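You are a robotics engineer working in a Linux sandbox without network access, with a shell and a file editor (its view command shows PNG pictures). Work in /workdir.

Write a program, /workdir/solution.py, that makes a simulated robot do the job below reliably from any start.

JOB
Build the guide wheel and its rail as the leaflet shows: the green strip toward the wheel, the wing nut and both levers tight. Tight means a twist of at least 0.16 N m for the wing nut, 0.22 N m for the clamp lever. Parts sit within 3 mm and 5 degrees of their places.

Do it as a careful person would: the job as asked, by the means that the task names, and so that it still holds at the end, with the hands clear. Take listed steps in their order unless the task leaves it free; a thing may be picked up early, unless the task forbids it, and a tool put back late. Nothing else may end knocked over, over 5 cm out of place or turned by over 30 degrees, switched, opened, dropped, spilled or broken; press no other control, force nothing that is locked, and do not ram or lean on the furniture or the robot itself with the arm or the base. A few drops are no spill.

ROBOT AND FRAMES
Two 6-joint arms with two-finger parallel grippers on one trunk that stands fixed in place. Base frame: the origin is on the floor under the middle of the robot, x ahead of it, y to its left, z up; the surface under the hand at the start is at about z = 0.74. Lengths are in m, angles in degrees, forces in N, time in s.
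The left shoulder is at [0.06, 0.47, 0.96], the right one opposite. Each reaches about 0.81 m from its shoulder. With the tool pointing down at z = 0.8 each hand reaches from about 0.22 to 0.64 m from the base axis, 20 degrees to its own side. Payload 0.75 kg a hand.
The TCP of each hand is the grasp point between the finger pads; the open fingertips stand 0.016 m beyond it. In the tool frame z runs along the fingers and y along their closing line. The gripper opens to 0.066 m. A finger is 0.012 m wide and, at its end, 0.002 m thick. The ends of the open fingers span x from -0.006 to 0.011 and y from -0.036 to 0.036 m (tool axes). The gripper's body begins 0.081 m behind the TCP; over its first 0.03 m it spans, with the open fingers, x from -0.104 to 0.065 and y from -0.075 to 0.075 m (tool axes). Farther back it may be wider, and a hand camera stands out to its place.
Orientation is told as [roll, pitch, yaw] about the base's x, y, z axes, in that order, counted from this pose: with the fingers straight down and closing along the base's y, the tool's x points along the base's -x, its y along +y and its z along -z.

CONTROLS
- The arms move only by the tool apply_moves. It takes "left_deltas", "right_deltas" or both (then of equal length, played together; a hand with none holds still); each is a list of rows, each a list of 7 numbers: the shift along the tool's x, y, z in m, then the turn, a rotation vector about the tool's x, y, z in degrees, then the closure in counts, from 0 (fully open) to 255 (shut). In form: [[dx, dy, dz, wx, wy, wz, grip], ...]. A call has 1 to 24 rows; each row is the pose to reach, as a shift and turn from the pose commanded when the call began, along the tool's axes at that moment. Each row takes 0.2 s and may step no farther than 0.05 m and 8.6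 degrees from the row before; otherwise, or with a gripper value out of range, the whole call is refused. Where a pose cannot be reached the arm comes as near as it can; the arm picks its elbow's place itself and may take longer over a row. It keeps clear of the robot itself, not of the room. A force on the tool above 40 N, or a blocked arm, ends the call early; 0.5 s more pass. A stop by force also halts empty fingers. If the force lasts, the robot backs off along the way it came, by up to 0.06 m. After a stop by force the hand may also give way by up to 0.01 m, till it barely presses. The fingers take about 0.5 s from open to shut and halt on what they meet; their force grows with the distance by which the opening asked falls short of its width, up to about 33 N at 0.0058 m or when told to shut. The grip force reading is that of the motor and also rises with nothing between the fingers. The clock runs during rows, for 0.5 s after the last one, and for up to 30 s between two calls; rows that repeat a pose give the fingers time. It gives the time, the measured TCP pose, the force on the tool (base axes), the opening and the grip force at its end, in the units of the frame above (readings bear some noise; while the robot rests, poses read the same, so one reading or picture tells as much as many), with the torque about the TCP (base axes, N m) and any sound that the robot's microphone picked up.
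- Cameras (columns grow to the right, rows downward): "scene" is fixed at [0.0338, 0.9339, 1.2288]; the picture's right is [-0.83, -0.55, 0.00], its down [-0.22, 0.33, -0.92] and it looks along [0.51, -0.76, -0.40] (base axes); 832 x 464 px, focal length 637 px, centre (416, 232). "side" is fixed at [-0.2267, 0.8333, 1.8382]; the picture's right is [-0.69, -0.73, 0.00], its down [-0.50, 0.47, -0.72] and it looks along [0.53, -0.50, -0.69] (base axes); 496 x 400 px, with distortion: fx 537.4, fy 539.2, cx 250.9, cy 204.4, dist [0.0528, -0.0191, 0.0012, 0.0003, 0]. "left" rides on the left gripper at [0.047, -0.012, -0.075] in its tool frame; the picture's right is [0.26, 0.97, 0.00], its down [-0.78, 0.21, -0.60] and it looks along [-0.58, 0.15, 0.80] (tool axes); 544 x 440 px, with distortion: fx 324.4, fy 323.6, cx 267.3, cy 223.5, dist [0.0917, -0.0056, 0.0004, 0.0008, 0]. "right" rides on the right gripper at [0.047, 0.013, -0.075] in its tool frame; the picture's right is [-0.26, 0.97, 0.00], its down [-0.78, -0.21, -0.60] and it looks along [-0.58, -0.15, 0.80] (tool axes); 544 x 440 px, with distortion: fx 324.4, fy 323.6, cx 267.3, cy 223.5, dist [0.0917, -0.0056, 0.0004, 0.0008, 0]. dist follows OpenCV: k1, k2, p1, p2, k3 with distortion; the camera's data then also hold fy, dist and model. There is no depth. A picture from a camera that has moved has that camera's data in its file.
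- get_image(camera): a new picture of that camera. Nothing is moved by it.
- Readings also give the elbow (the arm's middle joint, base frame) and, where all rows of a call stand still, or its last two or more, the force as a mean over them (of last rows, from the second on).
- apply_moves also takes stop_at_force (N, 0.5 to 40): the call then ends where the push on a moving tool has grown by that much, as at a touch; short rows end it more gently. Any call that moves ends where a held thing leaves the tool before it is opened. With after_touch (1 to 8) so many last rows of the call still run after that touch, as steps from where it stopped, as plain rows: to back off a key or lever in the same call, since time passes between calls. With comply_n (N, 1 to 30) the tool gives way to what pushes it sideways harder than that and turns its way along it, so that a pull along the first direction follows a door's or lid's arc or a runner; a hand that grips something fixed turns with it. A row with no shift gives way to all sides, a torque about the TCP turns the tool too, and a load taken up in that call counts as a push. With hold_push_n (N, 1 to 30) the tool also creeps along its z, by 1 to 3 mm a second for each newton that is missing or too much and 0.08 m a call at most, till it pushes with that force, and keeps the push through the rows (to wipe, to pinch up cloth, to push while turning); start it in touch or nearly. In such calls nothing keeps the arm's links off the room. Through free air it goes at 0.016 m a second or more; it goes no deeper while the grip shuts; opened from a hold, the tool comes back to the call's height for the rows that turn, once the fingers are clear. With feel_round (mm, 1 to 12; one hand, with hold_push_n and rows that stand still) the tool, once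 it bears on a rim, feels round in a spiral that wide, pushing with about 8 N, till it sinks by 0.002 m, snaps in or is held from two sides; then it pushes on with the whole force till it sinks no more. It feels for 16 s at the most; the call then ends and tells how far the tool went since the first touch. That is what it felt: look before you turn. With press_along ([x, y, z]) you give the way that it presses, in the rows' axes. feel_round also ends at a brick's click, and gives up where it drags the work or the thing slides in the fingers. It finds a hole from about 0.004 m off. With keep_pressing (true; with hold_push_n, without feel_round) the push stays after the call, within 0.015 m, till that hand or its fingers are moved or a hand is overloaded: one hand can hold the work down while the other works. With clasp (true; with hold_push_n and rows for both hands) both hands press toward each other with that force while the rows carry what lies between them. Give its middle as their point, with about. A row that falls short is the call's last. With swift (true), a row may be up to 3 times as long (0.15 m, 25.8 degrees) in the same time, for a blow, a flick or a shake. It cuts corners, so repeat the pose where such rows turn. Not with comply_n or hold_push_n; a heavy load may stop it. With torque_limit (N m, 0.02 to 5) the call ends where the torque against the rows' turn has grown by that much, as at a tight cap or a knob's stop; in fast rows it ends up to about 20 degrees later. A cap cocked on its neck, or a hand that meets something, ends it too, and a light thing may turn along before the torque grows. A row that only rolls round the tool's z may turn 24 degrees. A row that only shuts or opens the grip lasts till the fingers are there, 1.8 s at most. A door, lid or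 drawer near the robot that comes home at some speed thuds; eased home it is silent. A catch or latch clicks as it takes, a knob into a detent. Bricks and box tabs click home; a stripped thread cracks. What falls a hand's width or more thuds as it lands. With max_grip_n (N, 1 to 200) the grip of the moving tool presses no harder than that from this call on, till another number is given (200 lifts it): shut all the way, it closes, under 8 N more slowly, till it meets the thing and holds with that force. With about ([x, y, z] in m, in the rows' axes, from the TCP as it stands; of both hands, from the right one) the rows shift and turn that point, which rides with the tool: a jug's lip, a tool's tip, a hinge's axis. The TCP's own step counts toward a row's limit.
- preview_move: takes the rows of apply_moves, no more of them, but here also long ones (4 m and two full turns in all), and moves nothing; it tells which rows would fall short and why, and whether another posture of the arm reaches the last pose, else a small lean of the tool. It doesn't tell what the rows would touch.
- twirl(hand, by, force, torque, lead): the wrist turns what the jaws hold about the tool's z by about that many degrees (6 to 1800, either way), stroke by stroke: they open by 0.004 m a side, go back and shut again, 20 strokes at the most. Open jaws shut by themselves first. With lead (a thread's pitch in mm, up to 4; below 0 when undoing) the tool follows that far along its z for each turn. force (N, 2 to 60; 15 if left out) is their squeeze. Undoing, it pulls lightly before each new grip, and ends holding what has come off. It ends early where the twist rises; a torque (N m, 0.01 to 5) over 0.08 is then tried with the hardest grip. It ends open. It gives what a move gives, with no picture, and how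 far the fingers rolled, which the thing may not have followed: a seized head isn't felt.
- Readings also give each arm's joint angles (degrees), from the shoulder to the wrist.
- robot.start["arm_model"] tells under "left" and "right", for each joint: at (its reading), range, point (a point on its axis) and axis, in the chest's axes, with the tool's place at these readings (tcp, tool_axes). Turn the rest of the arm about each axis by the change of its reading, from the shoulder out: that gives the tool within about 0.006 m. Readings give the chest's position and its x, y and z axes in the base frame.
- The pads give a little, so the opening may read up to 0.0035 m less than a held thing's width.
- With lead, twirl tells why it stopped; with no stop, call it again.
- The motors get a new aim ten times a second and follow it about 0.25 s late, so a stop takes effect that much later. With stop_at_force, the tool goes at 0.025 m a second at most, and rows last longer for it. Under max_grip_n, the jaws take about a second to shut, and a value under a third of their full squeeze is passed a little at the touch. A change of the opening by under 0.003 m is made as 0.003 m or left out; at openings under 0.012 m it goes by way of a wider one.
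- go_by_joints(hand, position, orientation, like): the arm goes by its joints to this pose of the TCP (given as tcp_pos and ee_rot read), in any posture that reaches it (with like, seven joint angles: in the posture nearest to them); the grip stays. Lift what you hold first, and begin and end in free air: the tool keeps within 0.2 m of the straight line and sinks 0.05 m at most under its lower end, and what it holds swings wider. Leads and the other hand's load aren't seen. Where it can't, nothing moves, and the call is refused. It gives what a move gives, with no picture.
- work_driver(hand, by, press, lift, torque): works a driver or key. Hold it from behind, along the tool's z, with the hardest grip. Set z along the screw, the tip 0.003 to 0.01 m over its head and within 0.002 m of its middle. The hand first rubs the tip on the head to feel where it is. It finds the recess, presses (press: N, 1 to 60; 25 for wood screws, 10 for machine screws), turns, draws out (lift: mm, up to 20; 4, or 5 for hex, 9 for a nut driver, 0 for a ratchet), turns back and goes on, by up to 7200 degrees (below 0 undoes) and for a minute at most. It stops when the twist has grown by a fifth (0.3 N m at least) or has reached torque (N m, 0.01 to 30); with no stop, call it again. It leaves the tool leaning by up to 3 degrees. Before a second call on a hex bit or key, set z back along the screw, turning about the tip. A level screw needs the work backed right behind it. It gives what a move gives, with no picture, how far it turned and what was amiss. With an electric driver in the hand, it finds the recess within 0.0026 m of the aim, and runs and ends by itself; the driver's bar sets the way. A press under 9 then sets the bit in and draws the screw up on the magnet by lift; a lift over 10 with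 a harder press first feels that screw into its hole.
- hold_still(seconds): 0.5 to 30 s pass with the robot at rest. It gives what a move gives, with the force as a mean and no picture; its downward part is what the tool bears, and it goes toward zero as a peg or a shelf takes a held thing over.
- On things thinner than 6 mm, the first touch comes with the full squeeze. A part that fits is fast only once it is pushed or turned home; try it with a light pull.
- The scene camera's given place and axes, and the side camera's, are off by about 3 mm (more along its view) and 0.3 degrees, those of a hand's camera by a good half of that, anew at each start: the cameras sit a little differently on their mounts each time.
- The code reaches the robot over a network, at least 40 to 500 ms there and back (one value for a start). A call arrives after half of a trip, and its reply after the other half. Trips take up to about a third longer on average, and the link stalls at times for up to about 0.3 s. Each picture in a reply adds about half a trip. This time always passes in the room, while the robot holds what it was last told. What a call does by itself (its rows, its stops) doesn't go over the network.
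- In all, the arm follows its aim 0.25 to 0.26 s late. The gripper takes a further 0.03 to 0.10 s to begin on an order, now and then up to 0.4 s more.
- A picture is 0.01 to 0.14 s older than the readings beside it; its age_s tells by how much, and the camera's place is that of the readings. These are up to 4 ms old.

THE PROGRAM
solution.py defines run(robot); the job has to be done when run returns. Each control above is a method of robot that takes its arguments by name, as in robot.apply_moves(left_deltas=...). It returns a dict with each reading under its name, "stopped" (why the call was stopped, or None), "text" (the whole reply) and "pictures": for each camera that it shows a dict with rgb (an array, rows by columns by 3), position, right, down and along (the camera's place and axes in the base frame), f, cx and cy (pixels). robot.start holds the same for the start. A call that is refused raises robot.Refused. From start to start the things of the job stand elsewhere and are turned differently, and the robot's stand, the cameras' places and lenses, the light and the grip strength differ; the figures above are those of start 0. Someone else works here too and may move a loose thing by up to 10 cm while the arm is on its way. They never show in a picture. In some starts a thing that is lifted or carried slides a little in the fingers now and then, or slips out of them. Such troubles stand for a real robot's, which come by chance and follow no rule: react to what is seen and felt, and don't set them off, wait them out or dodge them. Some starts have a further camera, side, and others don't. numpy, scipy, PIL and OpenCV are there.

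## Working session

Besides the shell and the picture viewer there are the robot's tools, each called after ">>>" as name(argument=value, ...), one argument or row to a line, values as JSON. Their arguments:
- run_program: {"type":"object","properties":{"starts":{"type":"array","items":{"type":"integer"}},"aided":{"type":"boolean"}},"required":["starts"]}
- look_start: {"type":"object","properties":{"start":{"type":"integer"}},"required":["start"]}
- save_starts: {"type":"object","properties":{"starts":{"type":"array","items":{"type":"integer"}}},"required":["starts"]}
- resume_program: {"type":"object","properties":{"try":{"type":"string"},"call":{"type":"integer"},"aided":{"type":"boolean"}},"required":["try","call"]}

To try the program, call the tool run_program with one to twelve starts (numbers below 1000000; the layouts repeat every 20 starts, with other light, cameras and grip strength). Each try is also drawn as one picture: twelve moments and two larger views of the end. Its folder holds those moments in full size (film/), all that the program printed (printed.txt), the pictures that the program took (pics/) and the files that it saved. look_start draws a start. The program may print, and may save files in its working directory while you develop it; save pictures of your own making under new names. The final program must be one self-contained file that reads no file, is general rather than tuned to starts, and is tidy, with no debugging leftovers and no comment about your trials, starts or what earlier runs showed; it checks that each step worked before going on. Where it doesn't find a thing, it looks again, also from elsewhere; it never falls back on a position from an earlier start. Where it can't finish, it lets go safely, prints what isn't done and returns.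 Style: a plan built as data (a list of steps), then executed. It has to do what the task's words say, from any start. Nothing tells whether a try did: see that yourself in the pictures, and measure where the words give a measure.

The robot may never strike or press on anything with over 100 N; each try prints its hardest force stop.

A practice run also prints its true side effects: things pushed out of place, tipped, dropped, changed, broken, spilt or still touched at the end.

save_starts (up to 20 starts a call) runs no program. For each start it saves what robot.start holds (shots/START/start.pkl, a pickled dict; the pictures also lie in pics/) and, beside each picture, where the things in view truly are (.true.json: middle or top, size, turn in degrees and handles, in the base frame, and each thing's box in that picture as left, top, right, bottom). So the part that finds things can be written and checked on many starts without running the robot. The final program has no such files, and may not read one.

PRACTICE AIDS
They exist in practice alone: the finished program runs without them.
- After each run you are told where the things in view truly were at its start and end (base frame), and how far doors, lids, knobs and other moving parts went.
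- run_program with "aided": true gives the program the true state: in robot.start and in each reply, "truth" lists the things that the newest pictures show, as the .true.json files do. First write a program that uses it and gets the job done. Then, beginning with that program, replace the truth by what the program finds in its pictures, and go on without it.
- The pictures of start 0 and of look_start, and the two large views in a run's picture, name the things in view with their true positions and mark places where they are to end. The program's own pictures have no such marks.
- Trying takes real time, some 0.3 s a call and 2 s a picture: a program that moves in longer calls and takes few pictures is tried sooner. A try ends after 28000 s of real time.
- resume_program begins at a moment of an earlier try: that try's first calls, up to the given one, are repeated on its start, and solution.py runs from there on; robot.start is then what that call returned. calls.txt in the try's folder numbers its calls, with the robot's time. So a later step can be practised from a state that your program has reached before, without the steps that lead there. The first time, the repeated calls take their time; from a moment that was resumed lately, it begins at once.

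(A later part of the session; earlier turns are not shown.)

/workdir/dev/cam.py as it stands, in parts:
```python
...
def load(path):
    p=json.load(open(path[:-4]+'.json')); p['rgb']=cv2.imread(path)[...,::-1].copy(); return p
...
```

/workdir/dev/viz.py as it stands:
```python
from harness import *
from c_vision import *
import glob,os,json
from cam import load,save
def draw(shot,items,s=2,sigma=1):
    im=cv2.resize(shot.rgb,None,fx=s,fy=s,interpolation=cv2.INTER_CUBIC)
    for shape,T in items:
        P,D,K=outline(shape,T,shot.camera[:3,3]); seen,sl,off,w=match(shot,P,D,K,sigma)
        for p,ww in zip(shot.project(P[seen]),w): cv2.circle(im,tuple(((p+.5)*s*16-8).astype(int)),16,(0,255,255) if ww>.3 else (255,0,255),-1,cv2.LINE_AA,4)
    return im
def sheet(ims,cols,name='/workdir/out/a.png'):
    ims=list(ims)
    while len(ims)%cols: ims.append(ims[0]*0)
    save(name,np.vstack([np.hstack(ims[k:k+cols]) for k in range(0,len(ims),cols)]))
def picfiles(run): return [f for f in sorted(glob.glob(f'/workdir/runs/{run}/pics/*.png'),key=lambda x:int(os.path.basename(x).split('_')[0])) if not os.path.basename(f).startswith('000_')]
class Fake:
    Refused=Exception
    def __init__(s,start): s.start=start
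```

```bash
cd /workdir; cat src/d_calibration.py src/e_parts.py
```

```text
from c_vision import *  # DEV


# ---------------------------------------------------------------- calibration on the base plate

BENCH = 0.74
# The plate's frame stands on the bench under the axle, with x toward the studs.
PLATE = [Prism(rectangle(-34.5, 134.3, -149.4, 149.4), 0, 10, {"rim crease": RED}, bevel=1.5)]
STUDS = {"left": np.array([105.1, 115.1, 0]) * MM, "right": np.array([105.1, -115.1, 0]) * MM}


class FingerEdges:
    """The edges of both open fingers, in the tool's frame."""

    def edges(self, eye, spacing):
        found = []
        for side in (1, -1):
            a, b, inner, c, outer = (FINGER + [0, JAW / 2, 0]) * [1, side, 1]
            for start, end, count in ((a, b, 6), (b, inner, 20), ((c + outer) / 2, c, 12)):
                points = start + np.outer((np.arange(count) + 0.5) / count, end - start)
                found.append(np.c_[points, np.tile([*side * unit(end - start), *DARK], (count, 1))])
        return np.vstack(found)


def overhead(shot, xs, ys, z):
    """The picture laid on a level plane: colours, and what is in view, by x and y."""
    grid = np.stack([*np.meshgrid(xs, ys, indexing="ij"), np.full((len(xs), len(ys)), z)], -1)
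    return shot.colours(shot.project(grid))


def bench_coloured(colour):
    red, green, blue = np.moveaxis(colour, -1, 0)
    return (red < 0.86 * green) & (blue > 0.82 * green) & (blue < 1.2 * green)


def plate_guess(shot, near=None):
    """Merit and rough pose of the plate: a pale rectangle of its size with bench all round it."""
    xs, ys = np.arange(0.1, 1.0, 0.004), np.arange(-0.6, 0.6, 0.004)
    colour, seen = overhead(shot, xs, ys, BENCH + 10 * MM)
    pale = (colour[..., 0] > 0.9 * colour[..., 1]) & (colour[..., 2] > 0.7 * colour[..., 1]) & (colour.sum(-1) > 200)
    evidence = ((1.0 * pale - bench_coloured(colour)) * seen).astype(np.float32)
    cells = np.stack([*np.mgrid[-55:56, -55:56], np.zeros((111, 111))], -1) * 4
    best = (-np.inf, np.eye(4))
    for yaw in np.arange(-30, 31, 6) * DEG:
        beyond = (np.abs(cells @ rz(yaw))[..., :2] - [85, 150]).max(-1)
        weights = np.select([beyond < 0, beyond < 24], [0.5, -1]).astype(np.float32)
        merit = cv2.filter2D(evidence, -1, weights, borderType=cv2.BORDER_CONSTANT) / np.abs(weights).sum()
        if near is not None:
            merit *= np.hypot(xs[:, None] - 0.05 - near[0], ys - near[1]) < 0.1
        i, j = np.unravel_index(merit.argmax(), merit.shape)
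        if merit[i, j] > best[0]:
            best = merit[i, j], pose([xs[i], ys[j], BENCH] - rz(yaw)[:, 0] * 0.05, rz(yaw))
    return best


class Calibration:
    """Estimates the errors of both arms and the plate's pose together, from all sightings."""

    def __init__(self, arms, plate):
        self.arms, self.first_guess = arms, plate
        size = len(UNKNOWN)
        self.slots = {side: slice(i * size, (i + 1) * size) for i, side in enumerate(HANDS)}
        self.prior = np.r_[UNKNOWN, UNKNOWN, 10 * DEG, 0.05, 0.05, 0.01]
        self.values = np.zeros(len(self.prior))
        self.covariance = np.diag(self.prior ** 2)
        self.sightings = []

    @property
    def plate(self):
        return twisted(self.first_guess, np.r_[0, 0, self.values[-4:]])

    def view(self, arm, q):
        """The camera's pose, the thing that it is checked on, and how their mismatch varies with the unknowns."""
        J = np.zeros((6, len(self.values)))
        if q is None:
            J[:, self.slots[arm.side]][:, 10:] = carried(-arm.mount[:3, 3])
            return arm.mount, np.eye(4), J, spread(0.05, 0.15)
        camera, by_errors, by_joints = arm.camera_at(q)
        across = carried(self.plate[:3, 3] - camera[:3, 3])
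        J[:, self.slots[arm.side]], J[2:, -4:] = across @ by_errors, -np.eye(4)
        scatter = by_joints @ by_joints.T * (0.03 * DEG) ** 2 + spread(0.03, 0.1)
        return camera, self.plate, J, across @ scatter @ across.T

    def doubt(self, arm, q):
        """Covariance of the plate's pose as the camera would see it."""
        _, _, J, scatter = self.view(arm, q)
        return J @ self.covariance @ J.T + scatter

    def add(self, arm, q, camera, fit):
        """Takes in a sighting of the plate at joint readings q, or of the fingers if q is None."""
        noise = np.linalg.inv(fit.information + np.linalg.inv(spread(20, 100)))
        self.sightings.append((arm, q, inv(camera) @ fit.pose, noise))
        for turn in range(5):
            H, b = np.diag(self.prior ** -2), -self.values / self.prior ** 2
            for arm, q, relative, noise in self.sightings:
                camera, thing, J, scatter = self.view(arm, q)
                miss, weight = twist_to(thing, camera @ relative), np.linalg.inv(noise + scatter)
                if turn > 1:
                    weight /= 1 + miss @ weight @ miss / 20
                H, b = H + J.T @ weight @ J, b - J.T @ weight @ miss
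            self.covariance = np.linalg.inv(H)
            self.values = self.values + self.covariance @ b
            for side, slot in self.slots.items():
                self.arms[side].errors = self.values[slot]

    def check_fingers(self, arm, picture):
        shot = Shot(picture, arm.mount)
        fit = Fit(shot, [FingerEdges()], np.eye(4), self.doubt(arm, None), 12)
        if fit.score > 0.5:
            self.add(arm, None, shot.camera, fit)
        return fit

    def check_plate(self, arm, shot, others=()):
        doubt = self.doubt(arm, arm.q)
        fit = Fit(shot, PLATE, self.plate, doubt, np.clip(1500 * np.sqrt(np.trace(doubt[3:, 3:])), 3, 16), others)
        if fit.score < 0.7:
            again = Fit(shot, PLATE, self.plate, doubt, 12, others, plate_guess(shot, self.plate[:3, 3])[1])
            fit = again if again.support > fit.support else fit
        if fit.score > 0.65 and fit.count > 40:
            self.add(arm, arm.q.copy(), shot.camera, fit)
        return fit
from d_calibration import *  # DEV


# ---------------------------------------------------------------- the parts

FACE, SILHOUETTE = "rim crease bore", "rim foot sides"
SCARLET, BLUE = (0.8, -0.8, 0), (0, -1.1, 0.85)
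WING = [[10, 4.4], [23.6, 10.4], [23.6, 22.8], [21.1, 24.8], [4, 16.9]]
HOLE = 0.115

# Each frame stands in the middle of the part's underside, as it is fitted.
SHAPES = {
    "bush": [Prism(circle(15.85), 0, 14.2, {"crease bore": RED, "rim": (0.6, 0, -0.6), "foot sides": (0, 0, -1)}, 6.45, 1)],
    "disc": [Prism(circle(79.8), 0, 3.5, {"rim crease": RED}, 6.3, 0.5),
             Prism(circle(33.8), 3.5, 6, None, 6.3),
             Prism(circle(15), 6, 50, {"crease bore": RED}, 6.3, 0.7)],
    "tyre": [Prism(circle(53.8), 0, 35.8, {SILHOUETTE: (0.7, 0, -0.7), "bore": RED}, 35.4, 3.6, 57)],
    "hub": [Prism(circle(35.2), 0, 20, {"foot sides": RED}, 16.4, 1),
            Prism(circle(44.2), 20, 24, {"rim crease": RED}, 16.4, 0.7),
            Prism(circle(25.9), 24, 37.2, {FACE: RED}, 16.4, 0.7)],
    "bearing": [Prism(circle(15.7), 0, 15.9, {FACE: RED}, 6.4, 0.8),
                Prism(circle(13.4), 16.1, 16.2, {FACE: (-1, 0, 0)}, 8.9)],
    "spacer": [Prism(circle(11.9), 0, 11.9, {"crease bore": (1.5, 0, 0), SILHOUETTE: (0, -0.6, -0.6)}, 6.3, 0.7)],
    "nut": [Prism(circle(12), 0, 15.4, {SILHOUETTE: SCARLET, "crease bore": RED}, 4.1, 0.7),
            *[Prism(WING, -3, 3, {SILHOUETTE: SCARLET}, 0, 1, at=pose(R=rz(a) @ rx(np.pi / 2))) for a in (0, np.pi)]],
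    "sleeve": [Prism(circle(16.35), 0, 42, {FACE: RED}, 4.6, 0.8)],
    "rail": [Prism(rectangle(-149.8, 149.8, -13.2, 12.8), 0, 15.8, {"rim crease": RED}, 0, 0.7),
             Prism([[-149.8, 12.8], [149.8, 12.8], [134.3, 21.8], [-134.3, 21.8]], 0, 15.4, {SILHOUETTE: (0, 0.8, -1)}),
             *[Prism(circle(5.6), 15.7, 15.8, {"bore": RED}, 4.6, at=pose([x, 0, 0])) for x in (HOLE, -HOLE)]],
    "lever": [Prism(circle(15.8), 0, 16, {SILHOUETTE: BLUE}, 4.2, 1),
              Prism(circle(14), 16, 42.9, {SILHOUETTE: BLUE}, 0, 4.5),
              Prism([[6, -9.1], [61.3, -5.6], [61.3, 5.6], [6, 9.1]], 34.1, 42.9, {SILHOUETTE: BLUE}, 0, 1.5)],
}
# How a lever lies on its side, with the handle along x.
LYING = pose([0, 0, 0.0175], rx(95 * DEG) @ rz(-7 * DEG))
```

```bash
cd /workdir; cat dev/xp.py dev/xq.py; cat solution.py
```

```text
"experiment helpers"
from harness import *
from d_calibration import *
import json,os
def snap(arm):
    arm.rig.call('hold_still',seconds=0.5)
    p=arm.rig.call('get_image',camera=arm.side)['pictures'][arm.side]
    sh=Shot(p,arm.camera_at(arm.q)[0]); sh.hide_fingers(arm.tool,arm.opening); sh.picture=p; sh.tool=arm.tool; sh.q=arm.q.copy(); sh.side=arm.side; sh.opening=arm.opening
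    return sh
def bearing_of(arm,p): d=p[:2]-arm.shoulder[:2]; return np.arctan2(d[1],d[0])
def viewpoint(arm,target,az,lean,roll,dist,ray=(-.36,0,.93)):
    R=leaning(bearing_of(arm,target)+az*DEG,lean*DEG)@rz(roll*DEG)
    return pose(target-R@(arm.mount[:3,3]*[1,0,1]+dist*unit(ray)),R)
def goto(arm,T):
    arm.go(arm.joints_for(T,arm.q))
def park(arm): goto(arm,pose([.3,arm.sign*.45,1.0],TOOL_DOWN))
VIEWS=[(0,10,0,.38),(55,25,0,.34),(-55,25,0,.34),(0,30,70,.33),(0,30,-70,.33),(0,40,0,.34),(30,35,-30,.3),(-30,35,30,.3)]
def calibrate(rig):
    st=rig.robot.start; cal=Calibration(rig.arms,plate_guess(Shot(st['pictures']['scene']))[1]); o=[]
    for h,arm in rig.arms.items(): cal.check_fingers(arm,st['pictures'][h])
    park(rig.arms['right'])
    for h,arm in rig.arms.items():
        for v in VIEWS:
            T=viewpoint(arm,put(cal.plate,[.05,0,0]),*v); T=raised(T,max(0,.935-T[2,3]))
            for k in range(8):
                if arm.solutions(T): break
                T=moved(T,-.02*unit((T[:3,3]-arm.shoulder)*[1,1,0]))
            else: o.append('skip'); continue
            goto(arm,T); f=cal.check_plate(arm,snap(arm)); o.append('%.2f/%d'%(f.score,f.count))
        park(arm)
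    print(*o); print(cal.plate[:3,3]*1e3,yaw_of(cal.plate)/DEG)
    return cal
class Counting:
    def __init__(s,robot,n=0): s.__dict__.update(r=robot,n=n,start=robot.start,Refused=robot.Refused,last=None)
    def __getattr__(s,name):
        def f(**k):
            s.n+=1; r=getattr(s.r,name)(**k)
            if 'left_tcp_pos' in r: s.last=r
            return r
        return f
def checkpoint(rig,name,**things):
    r=rig.robot; rig.call('hold_still',seconds=.5); rig.robot=None
    pickle.dump((r.n,rig,things),open(name+'.pkl','wb')); rig.robot=r; print('checkpoint',name,'call',r.n)
def restore(robot,path):
    n,rig,things=pickle.load(open('/workdir/runs/'+path+'.pkl','rb')); rig.robot=Counting(robot,n); return rig,things
def truth(layout):
    T={}
    for t in json.load(open(f'/workdir/shots/{layout%20}/pics/000_scene.true.json'))['things']: T.setdefault(t['name'].split()[-1],[]).append(t)
    return T
def layout(): return int(os.path.basename(os.getcwd()).split('start')[1].split('_')[0])
from xp import *
from e_parts import *
from viz import draw,sheet,save
G0=np.array([0,0,6*MM])
def rep(arm,tag,goal=None):
    r=arm.rig.robot.last; h=arm.side; T=arm.tool
    print('%-10s'%tag,'n%d t%.0f'%(arm.rig.robot.n,r['clock']),'tcp',(T[:3,3]*1e3).round(1),'' if goal is None else 'err %s %s'%((twist_to(goal,T)[3:]*1e3).round(1),(twist_to(goal,T)[:3]/DEG).round(1)),'F',r[h+'_force'],'T',r[h+'_torque'],'w',r[h+'_grip_width'],r[h+'_finger_force'],r['stopped'] or '',r.get('sound',''),r.get('sounds',''))
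def tguess(cal,t):
    plate=cal.plate; a=yaw_of(plate); g=np.round((rz(-a)@plate[:3,3]-[.03,.04,0])/.05)*.05+[.03,.04,0]; c=put(plate,np.array(t['centre'])-g); c[2]=plate[2,3]
    T=pose(c,rz(t['yaw']*DEG+a))
    if t['name'].endswith('lever'): T=T@pose([-.023,.0215,0])@LYING
    return T
PICS=[]
def see(arm,name,T,cov,search,others=()):
    sh=snap(arm); f=Fit(sh,SHAPES[name],T,cov,search,others); PICS.append(draw(sh,[(SHAPES[name],f.pose)],1)); tw=twist_to(T,f.pose)
    print('   see',name,'%.2f/%d'%(f.score,f.count),(tw[:3]/DEG).round(1),(tw[3:]*1e3).round(1),'sd',(np.sqrt(np.diag(f.covariance))[3:]*1e3).round(2)); return f
def dump(cols=4):
    if PICS: sheet(PICS,cols,'sheet.png')
def back(T,d): return T@pose([0,0,-d])
def travel(arm,T,z=.95):
    now=arm.tool_at(arm.aim)
    if now[2,3]<z-.01:
        U=raised(now,z-now[2,3])
        arm.slide(U,40*MM)
    U=raised(T,max(0,z-T[2,3])); goto(arm,U)
    if U[2,3]>T[2,3]+1e-6: arm.slide(T,30*MM)
def pick(arm,name,T,R,point,opening=JAW,G=G0,sym=True):
    grasp=lambda T:pose(put(T,point)-R@G,R) if not sym else pose(T[:3,3]+point-R@G,R)
    travel(arm,back(grasp(T),.07))
    T=see(arm,name,T,spread([.3,.3,5] if name!='lever' else 3,[4,4,1.5]),10).pose
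    if opening<JAW: arm.jaws(opening)
    g=grasp(T); arm.slide(raised(g,.012),15*MM); arm.settle(g); arm.slide(g,4*MM); rep(arm,'at grasp',g)
    arm.jaws(0); rep(arm,'shut',g); held=inv(arm.tool)@T
    c=put(inv(arm.tool),put(g,G)); held[1,3]-=c[1]
    arm.slide(raised(g,.05),10*MM); rep(arm,'lifted',raised(g,.05))
    arm.held=held; recheck(arm,name)
def recheck(arm,name):
    arm.rig.call('hold_still',seconds=.5)
    B=np.kron(np.eye(2),arm.tool[:3,:3]); f=see(arm,name,arm.tool@arm.held,B@spread([1,2,1],[1.5,.7,1.5])@B.T,6); arm.held=inv(arm.tool)@f.pose
    print('   held',(arm.held[:3,3]*1e3).round(1),'tilt',(f.pose[:2,2]/DEG).round(1))
def placed(arm,target,az):
    "tool pose that holds the part upright at target with the tool pointing toward az"
    H=inv(arm.held); d=H[:2,1]; return pose(target,rz(az+np.pi/2-np.arctan2(d[1],d[0])))@H
def insert(arm,name,post,tip,seat,az,bias=np.zeros(3),release=True,opening=JAW):
    g=lambda z:placed(arm,post+UP*z+bias,az)
    travel(arm,g(tip+.03),.97); recheck(arm,name); pt=arm.held[:3,3]
    arm.slide(g(tip+.008),8*MM); arm.settle(g(tip),point=pt); rep(arm,'above',g(tip))
    z=tip+.008
    for z2 in [z for z in (tip-.006,tip-.016,tip-.028,tip-.05,tip-.08) if z>seat+.004]+[seat-.003]:
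        arm.slide(g(z2),4*MM); rep(arm,'z %.0f'%(z2*1e3),g(z2))
        if arm.tool[2,3]-g(z2)[2,3]>.012: break
    print('   part at',(put(arm.tool,pt)-post)*1e3)
    see(arm,name,arm.tool@arm.held,spread(2,2),6)
    if release:
        arm.load=0; arm.jaws(opening); rep(arm,'open'); arm.slide(back(raised(g(seat),.01),.05),10*MM); rep(arm,'away')
        f=see(arm,name,pose(post+UP*seat,(g(seat)@arm.held)[:3,:3]),spread(1,2),8)
def turn(arm,g,a0,a1,dz=0,step=6,**k):
    n=int(abs(a1-a0)/step)+1
    return arm.play([g(a,z) for a,z in zip(np.linspace(a0,a1,n+1)[1:],np.linspace(0,dz,n+1)[1:])],**k)
import sys; sys.path.insert(0,'/workdir/dev')
from xq import *
def run(robot):
    rig,th=restore(robot,'016_start6/tight'); cal=th['cal']; axle=cal.plate[:3,3]; arm=rig.arms['left']
    def tz(): return arm.torque@arm.tool[:3,2]
    r=rig.call('get_image',camera='scene'); t=r.get('truth'); print([x for x in (t['things'] if isinstance(t,dict) else t) if 'nut' in x['name']], [k for k in t] if isinstance(t,dict) else '')
    def nut():
        t=rig.call('get_image',camera='scene')['truth']; return [(x['yaw'],x['centre'][2]) for x in (t['things'] if isinstance(t,dict) else t) if 'nut' in x['name']]
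    arm.roll(-15*DEG); arm.jaws(JAW); arm.roll(-180*DEG); arm.jaws(.033)
    for i in range(26):
        s=arm.roll(3*DEG,1.5*DEG); r=rig.robot.last
        print('%.1f %.1f'%(arm.aim[5]/DEG,arm.q[5]/DEG),'tz %.2f'%tz(),r['left_force'],r['left_grip_width'],r['left_finger_force'],s,nut(),(arm.tool[:3,3]*1e3).round(1),[l for l in r['text'].split('\n') if 'sound' in l or 'heard' in l or 'crack' in l])
        if abs(tz())>1.5: break
    print(r['text'][:300])
```

View /workdir/start0/pics/000_scene.png

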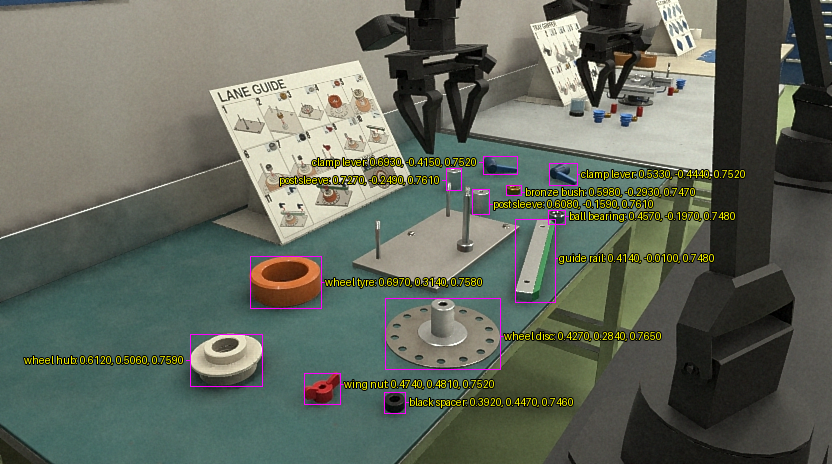

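```bash
cd /workdir; cat dev/viz.py dev/harness.py dev/pv.py dev/sheet.py; python3 - <<'E'
import json
for L in range(20):
    th=json.load(open(f'shots/{L}/pics/000_scene.true.json'))['things']
    print(L,' | '.join('%s %.2f,%.2f%s'%(t['name'].split()[-1][:5],t['centre'][0],t['centre'][1],' y%d'%t['yaw'] if t['name'].split()[-1] in('lever','rail') else '') for t in th))
E
```

```text
from harness import *
from c_vision import *
import glob,os,json
from cam import load,save
def draw(shot,items,s=2,sigma=1):
    im=cv2.resize(shot.rgb,None,fx=s,fy=s,interpolation=cv2.INTER_CUBIC)
    for shape,T in items:
        P,D,K=outline(shape,T,shot.camera[:3,3]); seen,sl,off,w=match(shot,P,D,K,sigma)
        for p,ww in zip(shot.project(P[seen]),w): cv2.circle(im,tuple(((p+.5)*s*16-8).astype(int)),16,(0,255,255) if ww>.3 else (255,0,255),-1,cv2.LINE_AA,4)
    return im
def sheet(ims,cols,name='/workdir/out/a.png'):
    ims=list(ims)
    while len(ims)%cols: ims.append(ims[0]*0)
    save(name,np.vstack([np.hstack(ims[k:k+cols]) for k in range(0,len(ims),cols)]))
def picfiles(run): return [f for f in sorted(glob.glob(f'/workdir/runs/{run}/pics/*.png'),key=lambda x:int(os.path.basename(x).split('_')[0])) if not os.path.basename(f).startswith('000_')]
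class Fake:
    Refused=Exception
    def __init__(s,start): s.start=start
import sys,pickle,time
sys.path.insert(0,'/workdir/src'); sys.path.insert(0,'/workdir/dev')
import numpy as np
np.set_printoptions(precision=2,suppress=True,linewidth=200)
from viz import *
from d_calibration import *
def shots(runs=('012_start0','012_start3','012_start6')):
    out=[]
    for r in runs:
        plate,S=pickle.load(open(f'/workdir/runs/{r}/parts.pkl','rb'))
        for name,t,d in S:
            sh=Shot(d['picture'],d['camera']); sh.hide_fingers(d['tool'],d['opening']); sh.name=name; sh.t=t; sh.run=r; sh.tool=d['tool']
            a=yaw_of(plate); c=rz(a)@np.array(t['centre'])
            g=np.round((rz(-a)@plate[:3,3]-[.03,.04,0])/.05)*.05+[.03,.04,0]; c=put(plate,np.array(t['centre'])-g); c[2]=plate[2,3]-.002
            sh.guess=pose(c,rz(t['yaw']*DEG+a)); out.append(sh)
    return out
def crop(sh,im,c,r,s,size=360):
    u=sh.project(c); h=r*324/np.linalg.norm(c-sh.camera[:3,3])*1.1
    k=size/(2*h*s); M=np.array([[k,0,size/2-k*(u[0]+.5)*s],[0,k,size/2-k*(u[1]+.5)*s]])
    return cv2.warpAffine(im,M,(size,size),flags=cv2.INTER_CUBIC)
import sys,cv2,glob,numpy as np,os
# sheet.py rundir [first last] [cols] [scale]
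d=sys.argv[1]; a=int(sys.argv[2]) if len(sys.argv)>2 else 0; b=int(sys.argv[3]) if len(sys.argv)>3 else 999
cols=int(sys.argv[4]) if len(sys.argv)>4 else 4; sc=float(sys.argv[5]) if len(sys.argv)>5 else 1
f=[x for x in sorted(glob.glob(d+'/pics/*.png'),key=lambda x:int(os.path.basename(x).split('_')[0])) if not os.path.basename(x).startswith('000_')][a:b]
ims=[]
for k,x in enumerate(f):
    im=cv2.imread(x)
    if im.shape[1]!=544: im=cv2.resize(im,(544,int(544*im.shape[0]/im.shape[1])),interpolation=cv2.INTER_AREA); im=np.vstack([im,np.zeros((440-im.shape[0],544,3),np.uint8)])
    im=cv2.resize(im,None,fx=sc,fy=sc,interpolation=cv2.INTER_AREA)
    cv2.putText(im,f'{a+k}:'+os.path.basename(x)[:-4],(4,16),0,0.55,(0,255,255),1); ims.append(im)
while len(ims)%cols: ims.append(ims[0]*0)
cv2.imwrite('/workdir/out/a.png',np.vstack([np.hstack(ims[k:k+cols]) for k in range(0,len(ims),cols)]))
print(len(f))
0 bush 0.60,-0.29 | disc 0.43,0.28 | tyre 0.70,0.31 | hub 0.61,0.51 | beari 0.46,-0.20 | space 0.39,0.45 | rail 0.41,-0.01 y-72 | sleev 0.73,-0.25 | sleev 0.61,-0.16 | nut 0.47,0.48 | lever 0.53,-0.44 y165 | lever 0.69,-0.41 y-139
1 bush 0.51,-0.48 | disc 0.49,0.29 | tyre 0.77,0.25 | hub 0.55,0.52 | beari 0.41,-0.51 | space 0.64,0.20 | rail 0.41,-0.15 y104 | sleev 0.54,-0.22 | sleev 0.66,-0.50 | nut 0.36,0.24 | lever 0.72,-0.21 y92 | lever 0.68,-0.39 y-28
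2 bush 0.58,-0.27 | disc 0.39,0.33 | tyre 0.33,0.07 | hub 0.58,0.49 | beari 0.27,-0.09 | space 0.52,0.26 | rail 0.43,-0.17 y-3 | sleev 0.32,-0.28 | sleev 0.35,-0.37 | nut 0.38,0.54 | lever 0.46,-0.28 y175 | lever 0.69,-0.32 y-35
3 bush 0.42,-0.43 | disc 0.39,0.40 | tyre 0.52,0.20 | hub 0.37,0.14 | beari 0.61,-0.48 | space 0.72,0.28 | rail 0.40,-0.14 y-92 | sleev 0.34,0.01 | sleev 0.34,-0.31 | nut 0.59,0.45 | lever 0.52,-0.26 y-166 | lever 0.51,-0.39 y-60
4 bush 0.66,-0.51 | disc 0.36,0.20 | tyre 0.56,0.14 | hub 0.72,0.28 | beari 0.32,-0.37 | space 0.26,0.37 | rail 0.47,-0.30 y0 | sleev 0.51,-0.52 | sleev 0.36,-0.45 | nut 0.32,0.44 | lever 0.39,-0.56 y-15 | lever 0.48,-0.38 y-11 | leafl 0.77,-0.17
5 bush 0.52,-0.39 | disc 0.41,0.24 | tyre 0.64,0.24 | hub 0.67,0.41 | beari 0.50,-0.47 | space 0.56,0.40 | rail 0.50,-0.22 y-169 | sleev 0.70,-0.13 | sleev 0.44,-0.30 | nut 0.52,0.52 | lever 0.73,-0.43 y-112 | lever 0.40,-0.47 y-66
6 bush 0.54,-0.39 | disc 0.34,0.25 | tyre 0.55,0.27 | hub 0.67,0.43 | beari 0.37,-0.36 | space 0.39,0.47 | rail 0.49,-0.24 y-2 | sleev 0.66,-0.44 | sleev 0.46,-0.38 | nut 0.49,0.46 | lever 0.33,-0.13 y89 | lever 0.61,-0.08 y-42
7 bush 0.38,-0.22 | disc 0.32,0.33 | tyre 0.61,0.29 | hub 0.66,0.47 | beari 0.50,-0.26 | space 0.34,0.15 | rail 0.48,-0.16 y2 | sleev 0.60,0.12 | sleev 0.29,-0.13 | nut 0.55,0.48 | lever 0.42,-0.45 y96 | lever 0.58,-0.47 y128
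8 bush 0.37,-0.32 | disc 0.51,0.17 | tyre 0.70,0.26 | hub 0.53,0.40 | beari 0.37,-0.40 | space 0.41,0.01 | rail 0.56,-0.34 y-6 | sleev 0.41,-0.54 | sleev 0.62,-0.44 | nut 0.42,0.31 | lever 0.69,-0.26 y113 | lever 0.60,-0.57 y94
9 bush 0.39,-0.36 | disc 0.33,0.30 | tyre 0.63,0.20 | hub 0.56,0.41 | beari 0.57,-0.49 | space 0.38,0.47 | rail 0.45,-0.20 y-9 | sleev 0.64,-0.15 | sleev 0.35,-0.29 | nut 0.31,0.45 | lever 0.31,-0.10 y34 | lever 0.37,-0.47 y-44
10 bush 0.49,-0.38 | disc 0.47,0.30 | tyre 0.39,0.06 | hub 0.64,0.38 | beari 0.35,-0.40 | space 0.63,0.21 | rail 0.51,-0.20 y9 | sleev 0.43,-0.42 | sleev 0.76,-0.34 | nut 0.32,0.36 | lever 0.48,-0.55 y-66 | lever 0.60,-0.44 y174
11 bush 0.28,-0.09 | disc 0.39,0.22 | tyre 0.63,0.22 | hub 0.69,0.37 | beari 0.46,-0.38 | space 0.51,0.47 | rail 0.36,-0.23 y87 | sleev 0.54,-0.44 | sleev 0.27,-0.27 | nut 0.37,0.40 | lever 0.56,-0.30 y46 | lever 0.59,-0.54 y-88
12 bush 0.31,-0.01 | disc 0.32,0.31 | tyre 0.56,0.27 | hub 0.34,0.49 | beari 0.39,-0.38 | space 0.45,0.37 | rail 0.46,-0.16 y0 | sleev 0.62,-0.09 | sleev 0.66,-0.38 | nut 0.59,0.40 | lever 0.46,-0.25 y130 | lever 0.34,-0.26 y-92
13 bush 0.31,-0.38 | disc 0.32,0.26 | tyre 0.53,0.23 | hub 0.62,0.48 | beari 0.43,-0.35 | space 0.37,0.49 | rail 0.42,-0.23 y-10 | sleev 0.30,-0.48 | sleev 0.52,-0.37 | nut 0.73,0.28 | lever 0.63,-0.26 y-77 | lever 0.36,-0.13 y-46
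14 bush 0.54,-0.40 | disc 0.40,0.34 | tyre 0.62,0.41 | hub 0.62,0.56 | beari 0.68,-0.18 | space 0.52,0.59 | rail 0.36,-0.31 y-79 | sleev 0.53,-0.26 | sleev 0.51,-0.18 | nut 0.46,0.51 | lever 0.35,-0.03 y101 | lever 0.67,-0.33 y101
15 bush 0.37,-0.23 | disc 0.42,0.34 | tyre 0.61,0.27 | hub 0.54,0.53 | beari 0.58,-0.26 | space 0.68,0.41 | rail 0.47,-0.16 y-6 | sleev 0.37,0.05 | sleev 0.45,-0.42 | nut 0.46,0.20 | lever 0.63,-0.05 y156 | lever 0.54,-0.38 y70
16 bush 0.36,-0.05 | disc 0.37,0.13 | tyre 0.56,0.18 | hub 0.67,0.36 | beari 0.34,-0.41 | space 0.56,0.43 | rail 0.56,-0.28 y179 | sleev 0.33,-0.51 | sleev 0.41,-0.40 | nut 0.42,0.28 | lever 0.46,-0.55 y-90 | lever 0.64,-0.42 y14
17 bush 0.69,-0.19 | disc 0.40,0.27 | tyre 0.60,0.58 | hub 0.61,0.28 | beari 0.36,-0.13 | space 0.39,0.43 | rail 0.55,-0.45 y178 | sleev 0.45,-0.14 | sleev 0.46,-0.38 | nut 0.37,0.58 | lever 0.37,-0.02 y74 | lever 0.55,-0.23 y-35
18 bush 0.54,-0.26 | disc 0.44,0.32 | tyre 0.62,0.25 | hub 0.63,0.41 | beari 0.34,-0.14 | space 0.58,0.52 | rail 0.61,-0.34 y177 | sleev 0.35,-0.08 | sleev 0.69,-0.23 | nut 0.42,0.45 | lever 0.63,-0.09 y162 | lever 0.38,-0.27 y98
19 bush 0.36,-0.50 | disc 0.48,0.22 | tyre 0.65,0.17 | hub 0.73,0.31 | beari 0.40,-0.34 | space 0.44,-0.04 | rail 0.56,-0.25 y4 | sleev 0.52,-0.34 | sleev 0.52,-0.43 | nut 0.45,0.35 | lever 0.63,-0.34 y97 | lever 0.78,-0.33 y-76
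```

```bash
cd /workdir; ls runs; for r in runs/*; do echo $r $(ls $r/pics 2>/dev/null | wc -l); done; cat dev/sv1.py dev/sv3.py | head -60; cat dev/cam.py
```

```text
002_start0
003_start0
004_start0
005_start0
006_start0
007_start0
007_start8
008_start0
008_start14
008_start8
009_start0
010_start0
011_start0
012_start0
012_start3
012_start6
013_start6
014_start6
015_start6
016_start6
017_start6
runs/002_start0 8
runs/003_start0 28
runs/004_start0 68
runs/005_start0 8
runs/006_start0 8
runs/007_start0 8
runs/007_start8 8
runs/008_start0 96
runs/008_start14 96
runs/008_start8 96
runs/009_start0 32
runs/010_start0 8
runs/011_start0 8
runs/012_start0 142
runs/012_start3 150
runs/012_start6 146
runs/013_start6 60
runs/014_start6 40
runs/015_start6 12
runs/016_start6 26
runs/017_start6 38
import sys; sys.path.insert(0,'/workdir/src')
import a_base as B
from lib1 import *
import glob
rows=[]
for f in glob.glob('/workdir/runs/009*/log.pkl'):
    log=pickle.load(open(f,'rb')); prev={}
    for name,k,r,cmd,_ in log:
        if name=='go_by_joints':
            h=k['hand']; q=fine_q(h,r); T,ax,pt=B.chain(SH[h],q); c=cmd[h]
            tau=(ax*(np.cross(pt[3]-pt,r[h+'_force'])+np.array(r[h+'_torque']))).sum(1)
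            if h in prev and np.abs(c-q).max()<.06: rows.append((f,h,c-q,q-prev[h],B.weight_arms(ax,pt,T),tau,ax@np.cross(T[:3,0],[0,0,-1]),q))
            prev[h]=q
print(len(rows))
for j in range(6):
    R=[r for r in rows if abs(r[3][j])>.004 and abs(r[7][4])>.25]
    y=np.degrees([r[2][j] for r in R]); s=np.array([np.sign(r[3][j]) for r in R]); G=np.array([r[4][j] for r in R]); X=np.array([r[6][j] for r in R]); big=np.array([abs(r[3][j])>.06 for r in R]); tau=np.array([r[5][j] for r in R])
    for nm,A in (('a',np.c_[G,X*0,s*0+1,s]),('b',np.c_[G,X,s*0+1,s,s*big,s*np.abs(G.sum(1))]),('t',np.c_[G,X,s*0+1,tau])):
        w=np.linalg.solve(A.T@A+1e-3*np.eye(A.shape[1]),A.T@y); print(j,nm,len(y),w,np.std(y-A@w).round(3))
    print('   bands',[ (k[0][-18:-8],k[1][0],round(float(np.mean([(yy-a@w[:5])*ss for yy,a,ss,r in zip(y,A[:,:5],s,R) if r[:2]==k])),2)) for k in sorted(set(r[:2] for r in R))])
import sys; sys.path.insert(0,'/workdir/src')
import a_base as B
from lib1 import *
import glob
K=np.array([.22,.34,.3,1.4,.8,1.2])
for hh in ('right','left'):
  D=[]
  for f in ['/workdir/runs/009_start0/log.pkl','/workdir/runs/007_start0/log.pkl']:
    log=pickle.load(open(f,'rb'))
    for name,k,r,cmd,_ in log:
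        if name=='go_by_joints' and k['hand']==hh:
            h=k['hand']; q=fine_q(h,r); T,ax,pt=B.chain(SH[h],q); c=cmd[h]
            tau=(ax*(np.cross(pt[3]-pt,r[h+'_force'])+np.array(r[h+'_torque']))).sum(1); G=B.weight_arms(ax,pt,T)
            s=np.array([0,G[1]@[-2,-1.5,-.64],G[2]@[0,-2.1,0]+.14,-3.1*G[3,2],-1.3*G[4,2],0])-K*tau
            if np.abs(c-q).max()<.06: D.append((c,q+np.radians(s)))
  C=[fk(hh,d[0]) for d in D]; E=[fk(hh,d[1]) for d in D]
  print(hh,len(D),'pos err',np.std([e[0]-c[0] for c,e in zip(C,E)],0)*1e3,'rot err',np.degrees(np.std([Rot.from_matrix(e[1]@c[1].T).as_rotvec() for c,e in zip(C,E)],0)),'tool',np.degrees(np.std([Rot.from_matrix(c[1].T@e[1]).as_rotvec() for c,e in zip(C,E)],0)),'joint',np.degrees(np.std([d[1]-d[0] for d in D],0)))
  reps={'joint':None,'pos':lambda T:T[0]*10,'euler':lambda T:np.radians(rpy(T[1])),'eulR':lambda T:Rot.from_matrix(T[1]).as_euler('xyz'),'rv':lambda T:Rot.from_matrix(T[1]).as_rotvec(),'rv0':lambda T:Rot.from_matrix(T[1]@R0).as_rotvec(),'quat':lambda T:2*Rot.from_matrix(T[1]).as_quat(canonical=True),'mat':lambda T:T[1].ravel()}
  for n,fn in reps.items():
    v=np.array([fn(c) for c in C]) if fn else np.array([d[0] for d in D]); e=(np.array([fn(c) for c in E]) if fn else np.array([d[1] for d in D]))-v; out=[]
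    for j in range(v.shape[1]):
        ok=np.abs(e[:,j])<.05; ee=e[ok,j]-e[ok,j].mean(); fr=np.arange(30,900,.05); z=np.abs(np.exp(2j*np.pi*np.outer(fr,v[ok,j]))@ee)/len(ee)/ee.std(); out.append('%.5f:%.2f'%(1/fr[z.argmax()],z.max()))
    print('  ',n,*out)
import numpy as np, cv2, pickle, json, glob
def K(p): return np.array([[p['f'],0,p['cx']],[0,p.get('fy',p['f']),p['cy']],[0,0,1.]])
def D(p): return np.array(p.get('dist',np.zeros(5)),float)
def Rc(p):
    M=np.array([p['right'],p['down'],p['along']],float); u,s,v=np.linalg.svd(M); return u@v
def proj(p,X):
    X=np.asarray(X,float).reshape(-1,3)
    c=(X-np.array(p['position']))@Rc(p).T
    return cv2.projectPoints(c,np.zeros(3),np.zeros(3),K(p),D(p))[0].reshape(-1,2)
def rays(p,uv):
    n=cv2.undistortPoints(np.asarray(uv,float).reshape(-1,1,2),K(p),D(p)).reshape(-1,2)
    return np.c_[n,np.ones(len(n))]@Rc(p)
def onz(p,uv,z):
    d=rays(p,uv); o=np.array(p['position']); return o+d*((z-o[2])/d[:,2])[:,None]
def start(i): return pickle.load(open(f'/workdir/shots/{i}/start.pkl','rb'))
def truth(i): return json.load(open(f'/workdir/shots/{i}/pics/000_scene.true.json'))['things']
def top(p,x0,x1,y0,y1,z,res=0.001):
    xs=np.arange(x1,x0,-res); ys=np.arange(y1,y0,-res)
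    X,Y=np.meshgrid(xs,ys,indexing='ij')
    P=np.c_[X.ravel(),Y.ravel(),np.full(X.size,z)]
    uv=proj(p,P).astype(np.float32).reshape(*X.shape,2)
    dep=((P-np.array(p['position']))@np.array(p['along'])).reshape(X.shape)
    uv[dep<0.02]=-10
    return cv2.remap(p['rgb'],uv[...,0],uv[...,1],cv2.INTER_CUBIC)
def load(path):
    p=json.load(open(path[:-4]+'.json')); p['rgb']=cv2.imread(path)[...,::-1].copy(); return p
def save(name,rgb): cv2.imwrite(name,np.ascontiguousarray(rgb[...,::-1]))
```

```bash
cd /workdir; python3 dev/sheet.py runs/012_start3 0 16 4 0.85
```

```text
16
```

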